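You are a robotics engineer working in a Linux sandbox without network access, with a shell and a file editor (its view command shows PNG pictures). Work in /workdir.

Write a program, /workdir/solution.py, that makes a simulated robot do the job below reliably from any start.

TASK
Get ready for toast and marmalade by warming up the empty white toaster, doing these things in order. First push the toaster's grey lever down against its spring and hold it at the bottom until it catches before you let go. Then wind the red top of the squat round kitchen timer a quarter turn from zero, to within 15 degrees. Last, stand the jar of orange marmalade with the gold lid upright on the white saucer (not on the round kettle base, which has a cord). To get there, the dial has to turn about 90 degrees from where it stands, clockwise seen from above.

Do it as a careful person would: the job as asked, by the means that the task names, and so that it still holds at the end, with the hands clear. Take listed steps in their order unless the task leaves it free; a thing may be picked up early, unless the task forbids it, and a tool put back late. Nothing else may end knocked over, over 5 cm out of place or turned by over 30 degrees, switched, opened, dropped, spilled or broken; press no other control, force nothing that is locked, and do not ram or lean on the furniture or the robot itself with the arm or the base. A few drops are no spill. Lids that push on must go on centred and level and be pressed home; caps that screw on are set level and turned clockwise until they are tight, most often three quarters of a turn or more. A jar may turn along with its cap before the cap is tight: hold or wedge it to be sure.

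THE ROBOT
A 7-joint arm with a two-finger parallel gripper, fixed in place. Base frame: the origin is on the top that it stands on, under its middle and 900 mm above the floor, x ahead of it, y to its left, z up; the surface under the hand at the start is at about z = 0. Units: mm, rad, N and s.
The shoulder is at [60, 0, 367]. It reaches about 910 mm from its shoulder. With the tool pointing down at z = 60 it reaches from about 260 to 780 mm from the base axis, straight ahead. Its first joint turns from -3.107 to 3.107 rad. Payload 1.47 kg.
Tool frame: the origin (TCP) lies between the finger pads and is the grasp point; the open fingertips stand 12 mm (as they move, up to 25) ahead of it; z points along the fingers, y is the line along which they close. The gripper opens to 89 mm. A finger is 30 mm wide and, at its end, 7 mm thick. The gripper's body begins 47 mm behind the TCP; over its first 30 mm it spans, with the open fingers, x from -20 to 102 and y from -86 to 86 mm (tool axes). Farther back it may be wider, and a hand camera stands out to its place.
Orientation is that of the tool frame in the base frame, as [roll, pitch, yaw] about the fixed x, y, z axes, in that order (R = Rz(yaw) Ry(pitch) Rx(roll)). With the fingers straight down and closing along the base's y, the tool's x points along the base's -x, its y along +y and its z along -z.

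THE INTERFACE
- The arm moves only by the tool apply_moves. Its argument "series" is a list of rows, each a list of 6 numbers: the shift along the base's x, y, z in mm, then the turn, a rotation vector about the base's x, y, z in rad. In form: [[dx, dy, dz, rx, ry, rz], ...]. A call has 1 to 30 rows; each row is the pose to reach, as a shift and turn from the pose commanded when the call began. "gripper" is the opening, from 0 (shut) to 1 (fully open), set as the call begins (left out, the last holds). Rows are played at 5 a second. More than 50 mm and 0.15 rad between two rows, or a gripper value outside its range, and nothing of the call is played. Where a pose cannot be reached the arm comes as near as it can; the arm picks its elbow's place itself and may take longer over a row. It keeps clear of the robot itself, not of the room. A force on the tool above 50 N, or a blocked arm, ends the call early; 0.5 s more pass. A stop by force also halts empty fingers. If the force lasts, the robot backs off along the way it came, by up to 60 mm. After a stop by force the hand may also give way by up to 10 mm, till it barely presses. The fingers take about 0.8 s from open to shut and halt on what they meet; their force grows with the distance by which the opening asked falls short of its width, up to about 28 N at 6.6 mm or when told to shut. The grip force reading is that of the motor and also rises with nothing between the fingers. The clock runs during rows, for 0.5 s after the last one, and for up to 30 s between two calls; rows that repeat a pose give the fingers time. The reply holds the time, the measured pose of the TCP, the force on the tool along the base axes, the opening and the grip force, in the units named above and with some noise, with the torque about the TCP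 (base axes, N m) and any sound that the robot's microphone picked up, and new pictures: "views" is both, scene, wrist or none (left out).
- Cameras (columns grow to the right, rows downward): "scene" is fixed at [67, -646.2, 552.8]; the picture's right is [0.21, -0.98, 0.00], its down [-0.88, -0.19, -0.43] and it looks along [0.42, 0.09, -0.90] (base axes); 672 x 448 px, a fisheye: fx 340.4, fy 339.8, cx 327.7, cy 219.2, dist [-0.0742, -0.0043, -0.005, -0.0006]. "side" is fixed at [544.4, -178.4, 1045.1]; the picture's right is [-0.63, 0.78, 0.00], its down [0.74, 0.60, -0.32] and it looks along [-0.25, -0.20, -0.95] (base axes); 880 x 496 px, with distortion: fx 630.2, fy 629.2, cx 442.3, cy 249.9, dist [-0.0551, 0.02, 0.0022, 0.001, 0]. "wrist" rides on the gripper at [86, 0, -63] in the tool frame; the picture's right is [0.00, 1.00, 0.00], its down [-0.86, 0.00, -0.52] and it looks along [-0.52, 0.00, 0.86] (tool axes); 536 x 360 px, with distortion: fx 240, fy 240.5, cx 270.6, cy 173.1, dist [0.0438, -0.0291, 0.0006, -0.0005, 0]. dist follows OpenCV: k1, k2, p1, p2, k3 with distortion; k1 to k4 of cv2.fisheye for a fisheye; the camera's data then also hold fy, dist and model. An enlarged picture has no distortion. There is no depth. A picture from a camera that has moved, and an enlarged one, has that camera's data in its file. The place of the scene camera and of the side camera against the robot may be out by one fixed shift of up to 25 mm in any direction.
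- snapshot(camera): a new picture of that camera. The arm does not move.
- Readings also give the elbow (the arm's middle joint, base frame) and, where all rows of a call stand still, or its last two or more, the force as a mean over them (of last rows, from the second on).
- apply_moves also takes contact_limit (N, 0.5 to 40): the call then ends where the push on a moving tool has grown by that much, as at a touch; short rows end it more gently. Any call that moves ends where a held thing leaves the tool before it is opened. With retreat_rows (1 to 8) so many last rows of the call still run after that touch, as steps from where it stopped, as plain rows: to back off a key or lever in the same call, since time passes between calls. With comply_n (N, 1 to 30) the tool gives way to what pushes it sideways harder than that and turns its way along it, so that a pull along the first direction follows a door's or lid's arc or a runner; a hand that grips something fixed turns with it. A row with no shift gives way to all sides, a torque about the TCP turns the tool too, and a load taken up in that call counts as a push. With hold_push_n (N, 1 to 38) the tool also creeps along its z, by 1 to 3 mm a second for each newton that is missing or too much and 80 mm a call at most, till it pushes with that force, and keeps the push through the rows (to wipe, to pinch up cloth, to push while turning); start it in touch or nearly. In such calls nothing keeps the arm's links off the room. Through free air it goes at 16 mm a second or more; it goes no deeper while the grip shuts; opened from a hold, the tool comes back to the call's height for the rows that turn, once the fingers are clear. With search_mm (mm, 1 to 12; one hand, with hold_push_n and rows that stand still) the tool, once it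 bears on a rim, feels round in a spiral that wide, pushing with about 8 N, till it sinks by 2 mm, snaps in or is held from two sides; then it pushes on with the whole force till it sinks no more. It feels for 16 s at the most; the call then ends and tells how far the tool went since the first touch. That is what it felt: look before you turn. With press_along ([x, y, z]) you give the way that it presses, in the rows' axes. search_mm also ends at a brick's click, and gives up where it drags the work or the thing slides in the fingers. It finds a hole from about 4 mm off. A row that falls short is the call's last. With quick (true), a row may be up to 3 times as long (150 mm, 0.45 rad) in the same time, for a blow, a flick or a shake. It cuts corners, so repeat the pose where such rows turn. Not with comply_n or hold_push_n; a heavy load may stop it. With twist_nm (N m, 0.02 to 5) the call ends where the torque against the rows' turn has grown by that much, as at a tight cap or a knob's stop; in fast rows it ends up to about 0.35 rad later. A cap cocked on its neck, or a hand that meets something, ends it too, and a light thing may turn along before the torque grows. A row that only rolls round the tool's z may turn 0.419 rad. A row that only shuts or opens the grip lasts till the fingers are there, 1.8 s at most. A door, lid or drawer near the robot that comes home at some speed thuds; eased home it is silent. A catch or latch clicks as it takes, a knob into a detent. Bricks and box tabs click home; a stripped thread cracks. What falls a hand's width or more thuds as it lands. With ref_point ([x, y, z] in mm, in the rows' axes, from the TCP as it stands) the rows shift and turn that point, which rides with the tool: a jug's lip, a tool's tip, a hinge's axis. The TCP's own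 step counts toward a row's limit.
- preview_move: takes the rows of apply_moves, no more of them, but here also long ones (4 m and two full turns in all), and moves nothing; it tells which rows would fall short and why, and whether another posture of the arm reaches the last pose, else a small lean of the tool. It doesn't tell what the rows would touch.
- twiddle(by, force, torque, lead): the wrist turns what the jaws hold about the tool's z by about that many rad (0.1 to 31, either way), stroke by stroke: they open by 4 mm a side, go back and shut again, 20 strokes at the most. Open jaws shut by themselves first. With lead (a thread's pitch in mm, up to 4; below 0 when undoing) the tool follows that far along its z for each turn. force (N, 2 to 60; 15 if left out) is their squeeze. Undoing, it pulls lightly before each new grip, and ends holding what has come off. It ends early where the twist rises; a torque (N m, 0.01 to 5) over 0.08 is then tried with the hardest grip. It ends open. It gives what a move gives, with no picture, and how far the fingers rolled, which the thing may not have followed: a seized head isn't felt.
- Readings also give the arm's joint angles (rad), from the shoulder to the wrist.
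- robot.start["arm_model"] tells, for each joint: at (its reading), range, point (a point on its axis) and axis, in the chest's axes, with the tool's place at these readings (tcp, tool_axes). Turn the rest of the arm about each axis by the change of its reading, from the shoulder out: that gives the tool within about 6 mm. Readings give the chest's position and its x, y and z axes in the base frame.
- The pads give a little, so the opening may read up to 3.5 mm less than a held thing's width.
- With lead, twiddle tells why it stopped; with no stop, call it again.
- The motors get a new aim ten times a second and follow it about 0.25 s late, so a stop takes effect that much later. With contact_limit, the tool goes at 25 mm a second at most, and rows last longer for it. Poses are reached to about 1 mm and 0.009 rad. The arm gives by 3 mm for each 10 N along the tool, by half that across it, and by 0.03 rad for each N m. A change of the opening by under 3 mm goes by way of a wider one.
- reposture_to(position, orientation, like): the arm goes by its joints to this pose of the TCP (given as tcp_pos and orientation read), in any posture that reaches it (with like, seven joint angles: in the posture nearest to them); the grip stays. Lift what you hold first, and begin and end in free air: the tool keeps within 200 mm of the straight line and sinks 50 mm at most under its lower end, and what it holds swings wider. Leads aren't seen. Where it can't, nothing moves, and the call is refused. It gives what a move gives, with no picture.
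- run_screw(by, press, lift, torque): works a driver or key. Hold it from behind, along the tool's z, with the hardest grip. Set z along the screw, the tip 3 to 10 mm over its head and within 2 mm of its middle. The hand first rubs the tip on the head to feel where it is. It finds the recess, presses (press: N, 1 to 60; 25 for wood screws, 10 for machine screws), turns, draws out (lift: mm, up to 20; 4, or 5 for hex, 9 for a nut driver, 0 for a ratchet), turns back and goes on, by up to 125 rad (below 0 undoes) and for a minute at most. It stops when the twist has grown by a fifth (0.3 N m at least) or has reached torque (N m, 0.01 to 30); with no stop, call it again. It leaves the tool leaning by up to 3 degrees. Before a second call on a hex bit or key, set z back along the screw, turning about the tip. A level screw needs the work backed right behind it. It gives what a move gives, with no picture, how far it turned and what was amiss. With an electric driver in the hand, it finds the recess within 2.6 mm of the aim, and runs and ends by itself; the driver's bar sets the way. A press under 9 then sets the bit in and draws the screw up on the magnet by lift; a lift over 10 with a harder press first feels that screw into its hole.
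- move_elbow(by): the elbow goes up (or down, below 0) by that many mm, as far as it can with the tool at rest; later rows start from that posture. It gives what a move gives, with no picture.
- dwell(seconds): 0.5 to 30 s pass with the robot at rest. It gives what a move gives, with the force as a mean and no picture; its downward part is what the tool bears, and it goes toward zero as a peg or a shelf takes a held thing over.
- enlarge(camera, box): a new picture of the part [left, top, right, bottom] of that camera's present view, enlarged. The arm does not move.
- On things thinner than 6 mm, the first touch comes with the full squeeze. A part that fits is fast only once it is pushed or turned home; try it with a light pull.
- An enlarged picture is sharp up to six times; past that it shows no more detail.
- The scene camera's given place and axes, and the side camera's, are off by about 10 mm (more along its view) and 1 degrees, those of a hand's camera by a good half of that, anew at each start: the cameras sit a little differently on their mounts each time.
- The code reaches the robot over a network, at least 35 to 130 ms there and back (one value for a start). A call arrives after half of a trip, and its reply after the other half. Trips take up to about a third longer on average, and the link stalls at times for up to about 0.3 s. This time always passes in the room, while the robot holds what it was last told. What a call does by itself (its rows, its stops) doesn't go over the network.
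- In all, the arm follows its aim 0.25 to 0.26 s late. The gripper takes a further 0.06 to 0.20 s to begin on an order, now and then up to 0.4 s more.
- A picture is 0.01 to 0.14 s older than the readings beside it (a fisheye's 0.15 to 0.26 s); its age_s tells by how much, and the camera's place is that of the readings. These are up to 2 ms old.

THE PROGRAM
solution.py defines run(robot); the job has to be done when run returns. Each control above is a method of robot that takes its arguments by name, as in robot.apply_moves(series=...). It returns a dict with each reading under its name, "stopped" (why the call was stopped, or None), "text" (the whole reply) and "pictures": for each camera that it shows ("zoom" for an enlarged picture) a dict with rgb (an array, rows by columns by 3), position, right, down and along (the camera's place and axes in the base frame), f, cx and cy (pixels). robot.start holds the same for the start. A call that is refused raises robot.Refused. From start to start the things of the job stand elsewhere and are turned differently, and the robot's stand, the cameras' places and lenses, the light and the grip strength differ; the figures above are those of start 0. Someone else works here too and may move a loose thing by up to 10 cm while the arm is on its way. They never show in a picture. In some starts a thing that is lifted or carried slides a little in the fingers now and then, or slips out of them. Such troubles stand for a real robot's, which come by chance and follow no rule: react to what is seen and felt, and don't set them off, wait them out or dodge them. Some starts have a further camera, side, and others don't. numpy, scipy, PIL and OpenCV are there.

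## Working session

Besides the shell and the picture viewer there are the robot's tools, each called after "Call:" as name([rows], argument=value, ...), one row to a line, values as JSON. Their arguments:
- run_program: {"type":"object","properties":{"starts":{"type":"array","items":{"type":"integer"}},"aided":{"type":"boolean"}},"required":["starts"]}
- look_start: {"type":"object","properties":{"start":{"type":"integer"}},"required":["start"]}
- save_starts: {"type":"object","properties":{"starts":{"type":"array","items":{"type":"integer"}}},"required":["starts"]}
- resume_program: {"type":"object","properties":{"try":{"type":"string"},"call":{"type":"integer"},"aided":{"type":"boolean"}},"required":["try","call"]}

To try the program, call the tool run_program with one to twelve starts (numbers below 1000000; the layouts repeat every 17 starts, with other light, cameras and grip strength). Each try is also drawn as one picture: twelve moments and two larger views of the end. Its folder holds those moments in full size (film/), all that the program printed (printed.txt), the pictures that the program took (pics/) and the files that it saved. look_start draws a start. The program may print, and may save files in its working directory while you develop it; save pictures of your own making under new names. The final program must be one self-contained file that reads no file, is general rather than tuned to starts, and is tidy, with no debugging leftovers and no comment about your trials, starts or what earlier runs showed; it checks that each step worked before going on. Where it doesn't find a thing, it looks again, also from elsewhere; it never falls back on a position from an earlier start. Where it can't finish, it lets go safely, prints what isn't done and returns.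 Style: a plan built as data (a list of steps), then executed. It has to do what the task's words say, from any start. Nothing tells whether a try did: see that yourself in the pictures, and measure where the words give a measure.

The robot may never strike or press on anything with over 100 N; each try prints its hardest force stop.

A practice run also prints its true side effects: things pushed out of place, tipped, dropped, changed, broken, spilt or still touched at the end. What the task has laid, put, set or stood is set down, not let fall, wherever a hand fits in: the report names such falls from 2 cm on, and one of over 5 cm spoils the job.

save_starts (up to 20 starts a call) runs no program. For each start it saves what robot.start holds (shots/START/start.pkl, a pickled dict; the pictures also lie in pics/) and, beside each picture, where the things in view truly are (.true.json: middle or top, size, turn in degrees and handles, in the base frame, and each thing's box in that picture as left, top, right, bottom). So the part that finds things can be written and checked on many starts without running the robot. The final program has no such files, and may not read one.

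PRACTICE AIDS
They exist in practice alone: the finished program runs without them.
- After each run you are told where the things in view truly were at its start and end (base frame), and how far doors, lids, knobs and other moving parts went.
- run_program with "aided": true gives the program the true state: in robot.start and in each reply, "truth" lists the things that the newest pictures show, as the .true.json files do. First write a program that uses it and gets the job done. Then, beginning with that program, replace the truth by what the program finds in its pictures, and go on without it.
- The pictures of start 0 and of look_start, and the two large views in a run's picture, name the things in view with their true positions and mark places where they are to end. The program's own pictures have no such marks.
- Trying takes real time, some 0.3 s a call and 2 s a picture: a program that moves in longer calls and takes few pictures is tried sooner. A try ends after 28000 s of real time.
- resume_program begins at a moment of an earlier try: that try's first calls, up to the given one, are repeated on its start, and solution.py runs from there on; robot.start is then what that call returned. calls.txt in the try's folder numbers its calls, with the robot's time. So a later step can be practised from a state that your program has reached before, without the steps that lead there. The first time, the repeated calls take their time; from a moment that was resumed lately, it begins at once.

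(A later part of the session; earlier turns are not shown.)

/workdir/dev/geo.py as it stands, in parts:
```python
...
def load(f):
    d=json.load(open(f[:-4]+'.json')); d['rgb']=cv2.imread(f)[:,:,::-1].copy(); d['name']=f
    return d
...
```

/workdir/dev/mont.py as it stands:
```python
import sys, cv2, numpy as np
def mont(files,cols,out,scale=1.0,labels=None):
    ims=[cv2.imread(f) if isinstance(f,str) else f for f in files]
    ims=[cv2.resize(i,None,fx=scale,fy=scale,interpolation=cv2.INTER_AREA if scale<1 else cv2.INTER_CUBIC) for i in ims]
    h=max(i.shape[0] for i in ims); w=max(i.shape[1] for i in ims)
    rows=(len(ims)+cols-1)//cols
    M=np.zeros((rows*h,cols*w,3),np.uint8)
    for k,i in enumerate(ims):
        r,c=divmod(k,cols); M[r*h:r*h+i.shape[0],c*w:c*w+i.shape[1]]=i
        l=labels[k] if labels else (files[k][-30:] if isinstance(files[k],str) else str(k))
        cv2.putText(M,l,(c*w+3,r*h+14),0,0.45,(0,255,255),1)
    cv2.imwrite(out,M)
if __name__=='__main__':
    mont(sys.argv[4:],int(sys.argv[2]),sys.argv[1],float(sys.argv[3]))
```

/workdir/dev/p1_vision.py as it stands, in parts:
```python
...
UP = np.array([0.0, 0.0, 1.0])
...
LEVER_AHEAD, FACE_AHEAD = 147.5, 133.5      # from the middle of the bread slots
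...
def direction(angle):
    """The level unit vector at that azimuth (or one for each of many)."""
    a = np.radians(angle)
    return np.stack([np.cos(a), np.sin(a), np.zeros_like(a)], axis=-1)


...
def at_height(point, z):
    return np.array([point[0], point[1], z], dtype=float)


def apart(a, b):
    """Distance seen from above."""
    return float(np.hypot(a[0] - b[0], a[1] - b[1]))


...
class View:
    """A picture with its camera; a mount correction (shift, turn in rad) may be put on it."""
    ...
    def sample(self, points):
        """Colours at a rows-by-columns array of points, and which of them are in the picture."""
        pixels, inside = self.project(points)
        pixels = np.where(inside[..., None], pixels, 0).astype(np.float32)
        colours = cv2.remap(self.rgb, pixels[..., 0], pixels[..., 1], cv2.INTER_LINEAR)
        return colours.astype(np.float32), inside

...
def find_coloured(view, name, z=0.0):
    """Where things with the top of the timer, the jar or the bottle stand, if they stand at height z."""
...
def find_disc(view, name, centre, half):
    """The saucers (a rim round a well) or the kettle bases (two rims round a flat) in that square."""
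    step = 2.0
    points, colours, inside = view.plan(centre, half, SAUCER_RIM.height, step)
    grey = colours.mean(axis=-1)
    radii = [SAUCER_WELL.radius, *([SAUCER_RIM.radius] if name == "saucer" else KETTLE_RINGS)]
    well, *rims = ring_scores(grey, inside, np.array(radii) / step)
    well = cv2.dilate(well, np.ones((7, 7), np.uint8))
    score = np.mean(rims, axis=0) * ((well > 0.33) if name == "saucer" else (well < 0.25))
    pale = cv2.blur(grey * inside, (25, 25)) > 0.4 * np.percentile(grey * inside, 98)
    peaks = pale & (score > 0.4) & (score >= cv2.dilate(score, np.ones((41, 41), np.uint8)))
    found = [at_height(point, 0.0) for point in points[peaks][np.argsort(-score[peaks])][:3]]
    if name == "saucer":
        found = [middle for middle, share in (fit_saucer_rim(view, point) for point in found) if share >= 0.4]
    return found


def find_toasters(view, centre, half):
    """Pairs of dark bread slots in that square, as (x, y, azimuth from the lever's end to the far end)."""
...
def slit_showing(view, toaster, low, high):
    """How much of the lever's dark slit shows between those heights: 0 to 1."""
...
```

```bash
cd /workdir/dev; python3 - <<'E'
s=open('p1_vision.py').read()
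s=s.replace('''    well = cv2.dilate(well, np.ones((7, 7), np.uint8))
    score = np.mean(rims, axis=0) * ((well > 0.33) if name == "saucer" else (well < 0.25))''','''    if name == "saucer":
        score = rims[0] * (cv2.dilate(well, np.ones((7, 7), np.uint8)) > 0.33)
    else:
        score = np.min(rims, axis=0) * (cv2.dilate(well, np.ones((31, 31), np.uint8)) < 0.33)''')
open('p1_vision.py','w').write(s)
E
cat > t11.py <<'E'
import pickle,glob,time,sys,json
from p1_vision import *
for s in range(17):
    T={}
    for f in glob.glob(f'../shots/{s}/pics/*.true.json'):
        for t in json.load(open(f))['things']: T[t['name']]=t
    st=pickle.load(open(f'../shots/{s}/start.pkl','rb')); o=[]
    for cam,p in st['pictures'].items():
        v=View(p)
        for n,tn,f in(('timer','dial',lambda:find_coloured(v,'timer')),('jar','lid',lambda:find_coloured(v,'jar')),('saucer','saucer',lambda:find_disc(v,'saucer',[500,-450],480)),('toaster','toaster lever',lambda:find_toasters(v,[500,-450],480))):
            for x in f():
                c=T.get(tn,{'centre':[0,0]})['centre'] if n!='toaster' else np.array(T[tn]['handles'][0])+147*direction(15)
                e=apart(x,c); o.append(f'{cam[:2]}.{n}:'+(f'{e:.0f}' if e<70 else f'?{x[:2].round()}'))
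    print(s,*o)
E
python3 t11.py; python3 t3.py | grep kettle
```

```text
0 sc.timer:32 sc.timer:?[351. 291.] sc.jar:19 sc.jar:?[289.  73.] sc.saucer:20 wr.timer:7 wr.jar:6 wr.saucer:12 wr.toaster:26 si.timer:?[312. 156.] si.timer:?[192. 212.] si.timer:12 si.jar:13 si.saucer:14
1 sc.timer:?[321. 255.] sc.timer:54 sc.timer:?[457. 202.] sc.jar:?[ 334. -459.] sc.saucer:42 sc.toaster:57 wr.timer:?[639. -83.] wr.saucer:6 si.timer:24 si.jar:?[ 306. -482.] si.jar:?[493. 236.] si.saucer:22 si.toaster:24
2 sc.timer:31 sc.jar:33 wr.timer:6 wr.jar:9 wr.saucer:14 wr.toaster:18 si.timer:?[364. 116.] si.timer:26 si.timer:?[246. 174.] si.jar:?[487. 226.] si.jar:29 si.saucer:31
3 sc.timer:32 sc.timer:?[233. 247.] sc.timer:?[370. 202.] sc.jar:?[ 360. -507.] sc.saucer:39 sc.toaster:35 wr.timer:6 wr.jar:?[ 365. -538.] wr.jar:?[278.  -1.] wr.saucer:14 si.timer:15 si.timer:?[221. 168.] si.timer:?[341. 110.] si.jar:?[ 368. -545.] si.saucer:13 si.toaster:9
4 sc.timer:26 sc.timer:?[276. 215.] sc.jar:21 sc.saucer:26 sc.toaster:40 wr.timer:11 wr.jar:17 si.timer:18 si.jar:19 si.saucer:17 si.toaster:15
5 sc.timer:32 sc.timer:?[195. 209.] sc.jar:28 sc.saucer:28 sc.toaster:10 wr.timer:?[595.  58.] wr.timer:2 wr.jar:3 wr.toaster:5 si.timer:24 si.jar:23 si.saucer:23
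6 sc.timer:20 sc.jar:?[ 367. -506.] sc.saucer:20 sc.toaster:25 wr.timer:?[546. -21.] wr.toaster:8 si.timer:10 si.jar:?[ 359. -521.] si.saucer:8 si.toaster:7
7 sc.timer:11 sc.timer:?[225. 240.] sc.timer:?[354. 191.] sc.jar:?[ 308. -505.] sc.saucer:14 sc.toaster:11 wr.timer:?[424. 160.] wr.timer:7 wr.jar:?[ 317. -498.] wr.jar:?[292.   3.] wr.saucer:3 si.timer:7 si.timer:?[361. 141.] si.timer:?[239. 204.] si.jar:?[ 313. -506.] si.saucer:11 si.toaster:9
8 sc.jar:41 sc.saucer:41 sc.toaster:51 wr.timer:?[581.  67.] wr.timer:8 wr.jar:15 wr.saucer:22 si.timer:22 si.timer:?[224. 214.] si.jar:17 si.jar:?[469. 284.] si.saucer:17 si.toaster:16
9 sc.timer:?[264. 195.] sc.toaster:9 wr.timer:?[584. -61.] si.timer:10 si.timer:?[243. 176.] si.timer:?[363. 117.] si.jar:?[ 410. -586.] si.saucer:14 si.toaster:14
10 sc.timer:13 sc.jar:15 sc.saucer:14 wr.timer:6 wr.saucer:4 wr.toaster:10 si.timer:9 si.jar:?[472. 283.] si.saucer:12 si.toaster:14
11 sc.toaster:19 wr.timer:?[577. -60.] si.timer:16 si.jar:?[ 366. -547.] si.saucer:21 si.toaster:27
12 sc.timer:15 sc.timer:?[417. 123.] sc.timer:?[291. 176.] sc.toaster:22 wr.timer:8 wr.jar:11 wr.saucer:15 si.timer:12 si.jar:14 si.saucer:12 si.toaster:10
13 sc.timer:24 sc.jar:23 sc.saucer:21 wr.timer:?[386. 133.] wr.timer:7 wr.jar:8 wr.saucer:12 wr.saucer:?[ 479. -383.] wr.toaster:10 si.timer:22 si.jar:23 si.saucer:21 si.toaster:19
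14 sc.timer:9 sc.jar:13 wr.timer:?[602.  85.] wr.timer:6 wr.jar:9 wr.saucer:14 si.timer:7 si.jar:8 si.saucer:9 si.toaster:11
15 sc.timer:?[225. 185.] sc.timer:?[347. 131.] sc.saucer:25 sc.toaster:24 wr.timer:3 wr.jar:7 si.timer:27 si.jar:26 si.saucer:26 si.toaster:21
16 sc.saucer:16 sc.toaster:21 wr.timer:?[413. 105.] wr.timer:1 wr.jar:5 wr.saucer:5 wr.toaster:3 si.timer:32 si.jar:36 si.saucer:36 si.toaster:34
   kettle s1:2.0,1.0 s2:2.0,-1.0
   kettle s1:2.0,-6.0 s2:4.0,0.0
   kettle s1:4.0,0.0 s2:4.0,-2.0
   kettle s1:3.0,-4.0 s2:1.0,-4.0
   kettle s1:2.0,-2.0 s2:2.0,-2.0
```

```bash
cd /workdir; python3 -c "
import pickle
s=pickle.load(open('shots/0/start.pkl','rb'))
print(s['arm_model']); print(s.keys())
"; cat runs/005_start5/printed.txt | cut -c1-200; tail -12 runs/005_start10/printed.txt | cut -c1-400; cat runs/005_start8/printed.txt | cut -c1-200 | tail -22;  cat runs/005_start1/printed.txt | cut -c1-200 | tail -14
```

```text
{'at': [-1.13499, -0.33563, 0.08814, 2.09998, 0.03176, 1.37514, 2.08288], 'range': [[-3.05433, 3.05433], [-2.02458, 2.05949], [-3.05433, 3.05433], [-0.05236, 3.15905], [-3.05433, 3.05433], [-1.65806, 3.10669], [-3.05433, 3.05433]], 'point': [[60.0, 0.0, 0.0], [60.0, 0.0, 0.0], [19.3, 87.5, 276.7], [44.3, 44.7, 293.9], [218.7, -259.9, 303.6], [218.7, -259.9, 303.6], [256.2, -326.1, 206.7]], 'axis': [[0.0, 0.0, 1.0], [0.9065, 0.4222, 0.0], [-0.1391, 0.2986, 0.9442], [0.8679, 0.496, -0.029], [0.4819, -0.8546, -0.1935], [0.8712, 0.4908, 0.0021], [0.0023, 0.0002, -1.0]], 'slides': [False, False, False, False, False, False, False], 'tcp': [256.6, -326.1, 56.9], 'tool_axes': [[-1.0, -0.001, -0.0023], [-0.001, 1.0, 0.0002], [0.0023, 0.0002, -1.0]]}
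dict_keys(['stopped', 'text', 'time_s', 'tcp_pos', 'orientation', 'wrist_force', 'moment', 'width', 'grip_force', 'joint angles', 'elbow', 'chest position', 'chest axes', 'pictures', 'arm_model'])
jump 3.0 [282.7, -400.6, 401.8] [0.1, -0.1, 0.9] 88.6 [-1.4, -0.4, 0.3, 2.5, 0.2, 0.6, -0.2]  
jump 5.1 [437.9, -334.5, 374.0] [1.2, -0.3, -0.6] 88.6 [-0.2, -0.3, -0.5, 2.5, 0.6, 0.2, -0.9]  
jump 7.4 [148.2, -421.3, 343.0] [-0.8, 1.0, 0.4] 88.6 [-1.3, -0.2, -0.1, 2.2, 0.2, 1.1, -1.5]  
jump 10.0 [451.0, -520.3, 232.4] [-0.6, 0.5, -0.3] 88.6 [-0.9, 0.5, 0.0, 2.2, 0.0, -0.5, -0.0]  
jump 11.2 [589.4, -345.5, 314.7] [-0.6, -1.2, 0.6] 88.6 [-0.6, 0.4, -0.0, 2.3, -0.0, -0.7, 0.0]  
jump 14.7 [316.4, -500.7, 260.3] [-0.2, -0.9, 0.5] 88.6 [-1.1, 0.4, 0.0, 1.8, -0.0, 1.0, -2.4]  
jump 15.6 [316.6, -500.5, 169.2] [-0.6, 0.4, -0.7] 88.6 [-1.2, 0.5, 0.1, 1.8, -0.0, 0.8, -2.3]  
jump 18.2 [316.7, -500.7, 169.6] [-0.9, 0.3, 0.6] 88.6 [-1.1, 0.5, 0.0, 1.8, -0.0, 0.8, -0.8]  
jump 20.8 [316.4, -500.9, 169.7] [-0.2, -0.7, 0.3] 88.6 [-1.1, 0.5, -0.0, 1.8, 0.0, 0.8, 0.8]  
jump 23.4 [317.2, -501.1, 169.9] [-0.5, -0.2, -0.3] 88.6 [-1.0, 0.5, -0.1, 1.8, 0.0, 0.8, 2.3]  
go 24.9 [317.6, -500.7, 281.3] [0.5, 0.0, -0.1] 0.0 [-1.1, 0.3, -0.0, 1.7, 0.0, 1.1, 2.3]  
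jump 28.1 [553.1, -468.3, 270.9] [0.1, -0.7, 0.6] 0.0 [-1.3, 0.7, 0.5, 1.5, 0.5, 0.8, 0.1]  
go 29.6 [591.9, -457.6, 179.4] [-0.5, -0.7, 0.1] 0.0 [-1.2, 0.9, 0.5, 1.5, 0.5, 0.6, 0.0]  
press 33.4 [591.5, -458.4, 110.5] [-3.0, 2.2, 7.5] 0.0 [-1.2, 1.0, 0.5, 1.5, 0.5, 0.5, -0.1]  
dwell 34.5 [591.5, -458.4, 110.5] [-2.09, 1.98, 8.2] 0.0 [-1.2, 1.0, 0.5, 1.5, 0.5, 0.5, -0.1]  
go 36.0 [591.2, -458.7, 121.8] [0.2, 1.0, -0.2] 0.0 [-1.2, 1.0, 0.5, 1.5, 0.5, 0.6, -0.1]  
go 38.3 [543.2, -470.0, 260.3] [-0.1, -0.4, 0.2] 0.0 [-1.3, 0.7, 0.5, 1.6, 0.5, 0.8, 0.0]  
   lever 57.7
grip 40.1 [543.3, -469.7, 260.7] [-0.04, -0.04, 0.06] 88.9 [-1.3, 0.7, 0.5, 1.6, 0.5, 0.8, 0.0]  
jump 42.1 [317.2, -501.8, 190.0] [0.3, 0.0, -0.1] 88.9 [-1.1, 0.5, -0.0, 1.8, 0.0, 0.8, 1.2]  
go 43.5 [317.4, -500.8, 82.7] [0.2, 0.6, -0.3] 88.9 [-1.1, 0.7, -0.0, 1.8, -0.0, 0.6, 1.2]  
go 45.1 [317.0, -500.4, 61.4] [0.5, 0.1, -0.2] 88.9 [-1.1, 0.7, 0.0, 1.8, 0.0, 0.6, 1.2]  
grip 46.9 [316.6, -500.3, 61.5] [0.43, 0.31, -0.02] 61.8 [-1.1, 0.7, -0.0, 1.8, 0.0, 0.6, 1.2]  
push 48.1 [316.8, -501.1, 61.4] [-1.23, 1.99, 7.28] 61.8 [-1.1, 0.7, -0.0, 1.8, 0.0, 0.6, 1.2]  
turn 50.6 [317.3, -502.8, 61.5] [0.63, -1.09, 4.28] 61.8 [-0.8, 0.8, -0.3, 1.8, 0.4, 0.6, 2.6]  
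grip 52.2 [317.3, -502.6, 61.4] [0.11, -0.2, 0.47] 88.8 [-0.8, 0.8, -0.3, 1.8, 0.4, 0.6, 2.6]  
go 53.6 [316.4, -498.8, 167.0] [0.8, 0.3, -0.3] 88.8 [-0.7, 0.6, -0.4, 1.8, 0.3, 0.8, 2.6]  
   dial 89.8 -126.0 -128.0 [317.0, -502.0, 48.0] [ 317. -501.   48.]
go 54.8 [316.7, -499.4, 216.4] [0.6, -1.1, -0.5] 88.8 [-0.7, 0.5, -0.5, 1.8, 0.3, 0.9, 2.7]  
jump 58.5 [365.0, -514.1, 198.0] [0.9, 0.4, -0.3] 88.8 [-1.0, 0.5, -0.0, 2.4, -0.0, -0.6, 0.0]  
   jar jar_hover [404.0, -580.0, 52.0] 1 rel [  39.  -66. -146.] lid [404.0, -580.0, 100.0]
go 59.8 [376.5, -533.5, 125.9] [0.5, 0.2, -0.6] 88.8 [-1.0, 0.7, -0.0, 2.2, -0.0, -0.7, 0.0]  
   jar jar_near [404.0, -580.0, 52.0] 1 rel [ 28. -46. -74.] lid [404.0, -580.0, 100.0]
go 61.0 [403.7, -580.8, 83.9] [0.1, -0.3, -0.2] 88.8 [-1.0, 1.0, -0.0, 1.9, -0.0, -0.6, 0.0]  
grip 62.6 [403.8, -580.9, 84.0] [0.14, -0.01, -0.1] 71.3 [-1.0, 1.0, -0.0, 1.9, -0.0, -0.6, 0.0]  
   jar jar_held [404.0, -581.0, 52.0] 1 rel [  0.  -0. -32.] lid [404.0, -580.0, 100.0]
go 63.8 [404.1, -579.9, 95.0] [-0.06, -0.09, -1.67] 71.3 [-1.0, 0.9, -0.0, 1.9, -0.0, -0.6, 0.0]  
   jar jar_lifted [404.0, -580.0, 63.0] 1 rel [ -0.  -0. -32.] lid [404.0, -579.0, 111.0]
go 65.1 [422.0, -587.5, 95.1] [0.74, 0.19, -2.26] 71.3 [-1.1, 1.0, 0.0, 1.9, -0.2, -0.5, 0.0]  
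   jar jar_short [422.0, -587.0, 63.0] 1 rel [  0.   0. -32.] lid [422.0, -587.0, 111.0]
go 65.9 [422.4, -587.1, 115.4] [-0.7, 0.1, -2.2] 71.3 [-1.1, 0.9, 0.1, 1.9, -0.2, -0.5, 0.0]  
go 67.8 [536.4, -635.9, 116.1] [0.52, -0.3, -1.86] 71.3 [-0.9, 1.1, -0.0, 1.4, -0.1, -0.2, 0.1]  
   jar jar_over [536.0, -636.0, 84.0] 1 rel [ -0.  -0. -32.] lid [536.0, -635.0, 132.0]
go 70.3 [537.3, -637.2, 89.0] [-0.2, -1.0, -0.3] 71.3 [-0.9, 1.2, -0.0, 1.3, -0.0, -0.2, 0.1] stopped in row 10: the force on the tool changed by as much  
   jar jar_down [537.0, -637.0, 57.0] 1 rel [ -0.   0. -32.] lid [537.0, -637.0, 105.0]
grip 71.5 [537.3, -637.2, 89.0] [-0.05, -0.03, -0.18] 88.8 [-0.9, 1.2, -0.0, 1.3, -0.0, -0.2, 0.1]  
go 72.9 [495.4, -582.0, 168.0] [0.5, -0.5, 0.1] 88.8 [-0.9, 0.8, -0.0, 1.8, -0.0, -0.4, 0.1]  
   jar jar_done [537.0, -637.0, 57.0] 0 rel [  42.  -55. -111.] lid [537.0, -637.0, 105.0]
  File "solution.py", line 97, in run
    a.jump(g-R[:,2]*100+UP*50,aj,50); jarinfo('jar_hover'); j=pos('orange marmalade jar'); g=np.r_[j[:2],83]
    ~~~~~~^^^^^^^^^^^^^^^^^^^^^^^^^^
  File "solution.py", line 28, in jump
    s.last=s.r.reposture_to(position=list(map(float,p)),orientation=list(Rot.from_matrix(R).as_euler('xyz')),like=like); s.show('jump')
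           ~~~~~~~~~~~~~~~~^^^^^^^^^^^^^^^^^^^^^^^^^^^^^^^^^^^^^^^^^^^^^^^^^^^^^^^^^^^^^^^^^^^^^^^^^^^^^^^^^^^^^^^^^^^^
           ~~~~~~~~~~~~^^
Refused: it found no way there; nothing moved
   dial 90.6 -59.0 -60.0 [254.0, -374.0, 48.0] [ 253. -374.   48.]
go 59.8 [254.7, -373.1, 217.3] [-0.5, 0.0, 0.2] 88.7 [-0.6, 0.0, -0.5, 2.4, 0.0, 0.8, 0.8]  
jump 62.2 [363.6, -493.3, 197.6] [0.2, 0.0, 1.6] 88.7 [-1.0, 0.5, -0.0, 2.4, -0.0, -0.6, 0.0]  
   jar jar_hover [403.0, -558.0, 52.0] 0 rel [  39.  -65. -146.] lid [403.0, -558.0, 100.0]
go 63.6 [375.1, -513.4, 125.4] [0.6, 0.3, -0.3] 88.7 [-1.0, 0.7, -0.0, 2.3, -0.0, -0.7, 0.0]  
   jar jar_near [403.0, -558.0, 52.0] 0 rel [ 28. -45. -73.] lid [403.0, -558.0, 100.0]
go 65.1 [402.5, -556.3, 84.6] [-0.7, 0.3, -1.0] 88.7 [-1.0, 0.9, -0.0, 2.0, -0.0, -0.7, 0.0]  
grip 66.9 [402.4, -556.6, 85.1] [0.31, 0.17, 0.09] 69.7 [-1.0, 0.9, -0.0, 2.0, -0.0, -0.7, 0.0]  
   jar jar_held [404.0, -559.0, 52.0] 0 rel [  2.  -2. -33.] lid [404.0, -559.0, 100.0]
go 68.8 [402.4, -558.3, 97.8] [-0.19, 0.52, 1.21] 66.8 [-1.0, 0.9, -0.0, 2.0, -0.0, -0.6, 0.0]  
   jar jar_lifted [405.0, -562.0, 52.0] 0 rel [  3.  -4. -46.] lid [405.0, -562.0, 100.0]
go 70.5 [428.1, -573.4, 98.7] [-1.81, 0.55, 5.47] 66.5 [-1.1, 0.9, 0.0, 1.9, -0.1, -0.6, 0.0]  
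   jar jar_short [430.0, -577.0, 52.0] 1 rel [  2.  -4. -47.] lid [431.0, -577.0, 100.0]
go 72.0 [428.4, -572.7, 110.3] [0.0, -0.1, -2.2] 60.6 [-1.1, 0.9, 0.0, 1.9, -0.2, -0.5, 0.0]  
go 74.1 [539.5, -635.4, 117.0] [0.67, -0.32, -2.0] 60.6 [-0.9, 1.1, -0.0, 1.3, -0.0, -0.2, 0.1]  
  MOVED jar_over [538.0, -636.0, 10.0] [644.0, -687.0, 5.0] saucer -45.0 -36.0
   jar jar_over [543.0, -639.0, 64.0] 0 rel [  4.  -4. -53.] lid [543.0, -640.0, 112.0]
go 76.0 [538.8, -637.0, 105.2] [-0.4, 0.3, -2.1] 60.6 [-0.9, 1.2, -0.0, 1.3, -0.0, -0.2, 0.1] stopped in row 5: the force on the tool changed by as much a 
   jar jar_down [542.0, -641.0, 52.0] 0 rel [  3.  -4. -53.] lid [542.0, -641.0, 100.0]
grip 77.5 [539.3, -635.8, 105.5] [-0.09, 0.03, -0.42] 88.7 [-0.9, 1.2, -0.0, 1.3, -0.0, -0.2, 0.1]  
go 78.9 [499.5, -582.8, 182.0] [0.8, 0.0, 0.3] 88.7 [-0.9, 0.8, -0.0, 1.8, -0.0, -0.3, 0.1]  
   jar jar_done [542.0, -640.0, 52.0] 0 rel [  42.  -57. -130.] lid [542.0, -640.0, 100.0]
jump 60.1 [282.4, -432.3, 197.0] [0.4, -0.5, -0.9] 88.7 [-1.1, 0.3, -0.0, 2.7, -0.0, -0.8, 0.0]  
   jar jar_hover [317.0, -500.0, 52.0] 1 rel [  35.  -68. -145.] lid [318.0, -500.0, 100.0]
go 61.4 [292.0, -451.8, 127.8] [-0.4, -0.6, -1.1] 88.7 [-1.1, 0.6, -0.0, 2.6, -0.0, -0.9, 0.0]  
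   jar jar_near [317.0, -500.0, 52.0] 1 rel [ 25. -48. -76.] lid [318.0, -500.0, 100.0]
go 62.6 [317.2, -500.6, 82.9] [-0.5, -1.1, 0.3] 88.7 [-1.1, 0.8, -0.0, 2.3, -0.0, -0.9, 0.0]  
grip 64.5 [317.4, -500.4, 83.2] [0.11, -0.19, 0.01] 71.1 [-1.1, 0.8, -0.0, 2.3, -0.0, -0.9, 0.0]  
   jar jar_held [317.0, -500.0, 52.0] 1 rel [ -0.   0. -31.] lid [318.0, -500.0, 100.0]
go 65.8 [316.7, -499.6, 94.8] [0.0, -0.01, -1.82] 71.1 [-1.1, 0.8, -0.0, 2.4, -0.0, -0.9, 0.0]  
   jar jar_lifted [316.0, -500.0, 64.0] 1 rel [ -1.  -0. -31.] lid [317.0, -500.0, 112.0]
go 68.4 [470.2, -602.9, 96.9] [1.74, -1.47, -0.28] 0.3 [-1.0, 1.0, 0.0, 1.7, -0.1, -0.4, 0.0] stopped in row 9: the held thing left the tool; the commande 
   jar jar_short [419.0, -552.0, 52.0] 0 rel [-51.  51. -45.] lid [419.0, -552.0, 100.0]
grip 70.1 [470.1, -602.7, 96.8] [-0.08, -0.12, -0.22] 88.8 [-1.0, 1.0, 0.0, 1.7, -0.1, -0.4, 0.0]  
go 71.5 [428.7, -547.0, 173.7] [0.3, -0.3, 0.1] 88.8 [-1.0, 0.7, 0.0, 2.1, -0.1, -0.5, 0.0]  
   jar jar_done [419.0, -552.0, 52.0] 0 rel [ -10.   -5. -122.] lid [419.0, -552.0, 100.0]
```

```bash
cd /workdir/dev; cat > t12.py <<'E'
import pickle,glob,time,sys
from p1_vision import *
from mont import mont
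ims=[]
for s in '13568':
    L=pickle.load(open(f'../runs/005_start{s}/log.pkl','rb')); m=pickle.load(open(f'../runs/005_start{s}/mount.pkl','rb'))
    g=lambda t:View([l for l in L if l['tag']==t][0]['pic'],m)
    T=find_toasters(g('toaster'),[750,-450],250)[0]
    for t in('lever_hover','lever_after'):
        v=g(t); print(s,t,[slit_showing(v,T,a,a+10) for a in range(80,150,10)])
        face = at_height(T, 0.0) - FACE_AHEAD * direction(T[2])
        c,_=v.sample(face+np.arange(180,40,-.4)[:,None,None]*UP+np.arange(30,-30,-.4)[None,:,None]*direction(T[2]+90)); ims.append(c.astype(np.uint8)[:,:,::-1].copy())
mont(ims,10,'m.png',1)
E
python3 t12.py; grep -h stopped ../runs/005_start1/calls.txt | cut -c1-400 | head; head -c 1500 ../runs/005_start1/calls.txt
```

```text
1 lever_hover [1.0, 1.0, 0.0, 0.0, 0.0, 0.0, 0.5]
1 lever_after [0.3, 1.0, 1.0, 1.0, 1.0, 1.0, 1.0]
3 lever_hover [1.0, 0.8, 0.0, 0.0, 0.0, 0.0, 0.5]
3 lever_after [0.4, 1.0, 1.0, 1.0, 1.0, 1.0, 1.0]
5 lever_hover [1.0, 0.7, 0.0, 0.0, 0.0, 0.0, 0.6]
5 lever_after [0.4, 1.0, 1.0, 1.0, 1.0, 1.0, 1.0]
6 lever_hover [1.0, 1.0, 1.0, 1.0, 0.3, 0.0, 0.5]
6 lever_after [0.4, 1.0, 1.0, 1.0, 1.0, 1.0, 1.0]
8 lever_hover [1.0, 0.8, 0.0, 0.0, 0.0, 0.0, 0.4]
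8 lever_after [0.1, 1.0, 1.0, 1.0, 1.0, 1.0, 1.0]
1 3.8 s reposture_to
2 3.9 s snapshot
3 6.0 s reposture_to
4 6.1 s snapshot
5 8.2 s reposture_to
6 8.3 s snapshot
7 10.8 s reposture_to
8 10.9 s snapshot
9 12.8 s reposture_to
10 12.9 s snapshot
11 17.0 s reposture_to
12 18.3 s reposture_to
13 18.4 s snapshot
14 18.5 s enlarge
15 21.0 s reposture_to
16 21.1 s snapshot
17 21.2 s enlarge
18 23.7 s reposture_to
19 23.8 s snapshot
20 23.9 s enlarge
21 26.5 s reposture_to
22 26.5 s snapshot
23 26.6 s enlarge
24 28.0 s apply_moves
25 31.5 s reposture_to
26 31.5 s snapshot
27 32.9 s apply_moves
28 33.0 s snapshot
29 36.8 s apply_moves
30 38.0 s dwell
31 38.8 s apply_moves
32 40.5 s apply_moves
33 40.6 s snapshot
34 42.2 s apply_moves
35 44.5 s reposture_to
36 44.5 s snapshot
37 45.9 s apply_moves
38 46.0 s snapshot
39 47.5 s apply_moves
40 49.4 s apply_moves
41 50.6 s apply_moves
42 53.2 s apply_moves
43 53.3 s snapshot
44 54.9 s apply_moves
45 56.3 s apply_moves
46 56.4 s snapshot
47 56.4 s enlarge
48 57.6 s apply_moves
49 60.1 s reposture_to
50 60.2 s snapshot
51 61.4 s apply_moves
52 61.5 s snapshot
53 62.6 s apply_moves
54 64.5 s apply_moves
55 64.6 s snapshot
56 65.8 s apply_moves
57 66.1 s snapshot
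58 68.4 s apply_moves
59 68.5 s snapshot
60 70.1 s apply_moves
61 71.5 s apply_moves
62 71.6 s snapshot
```

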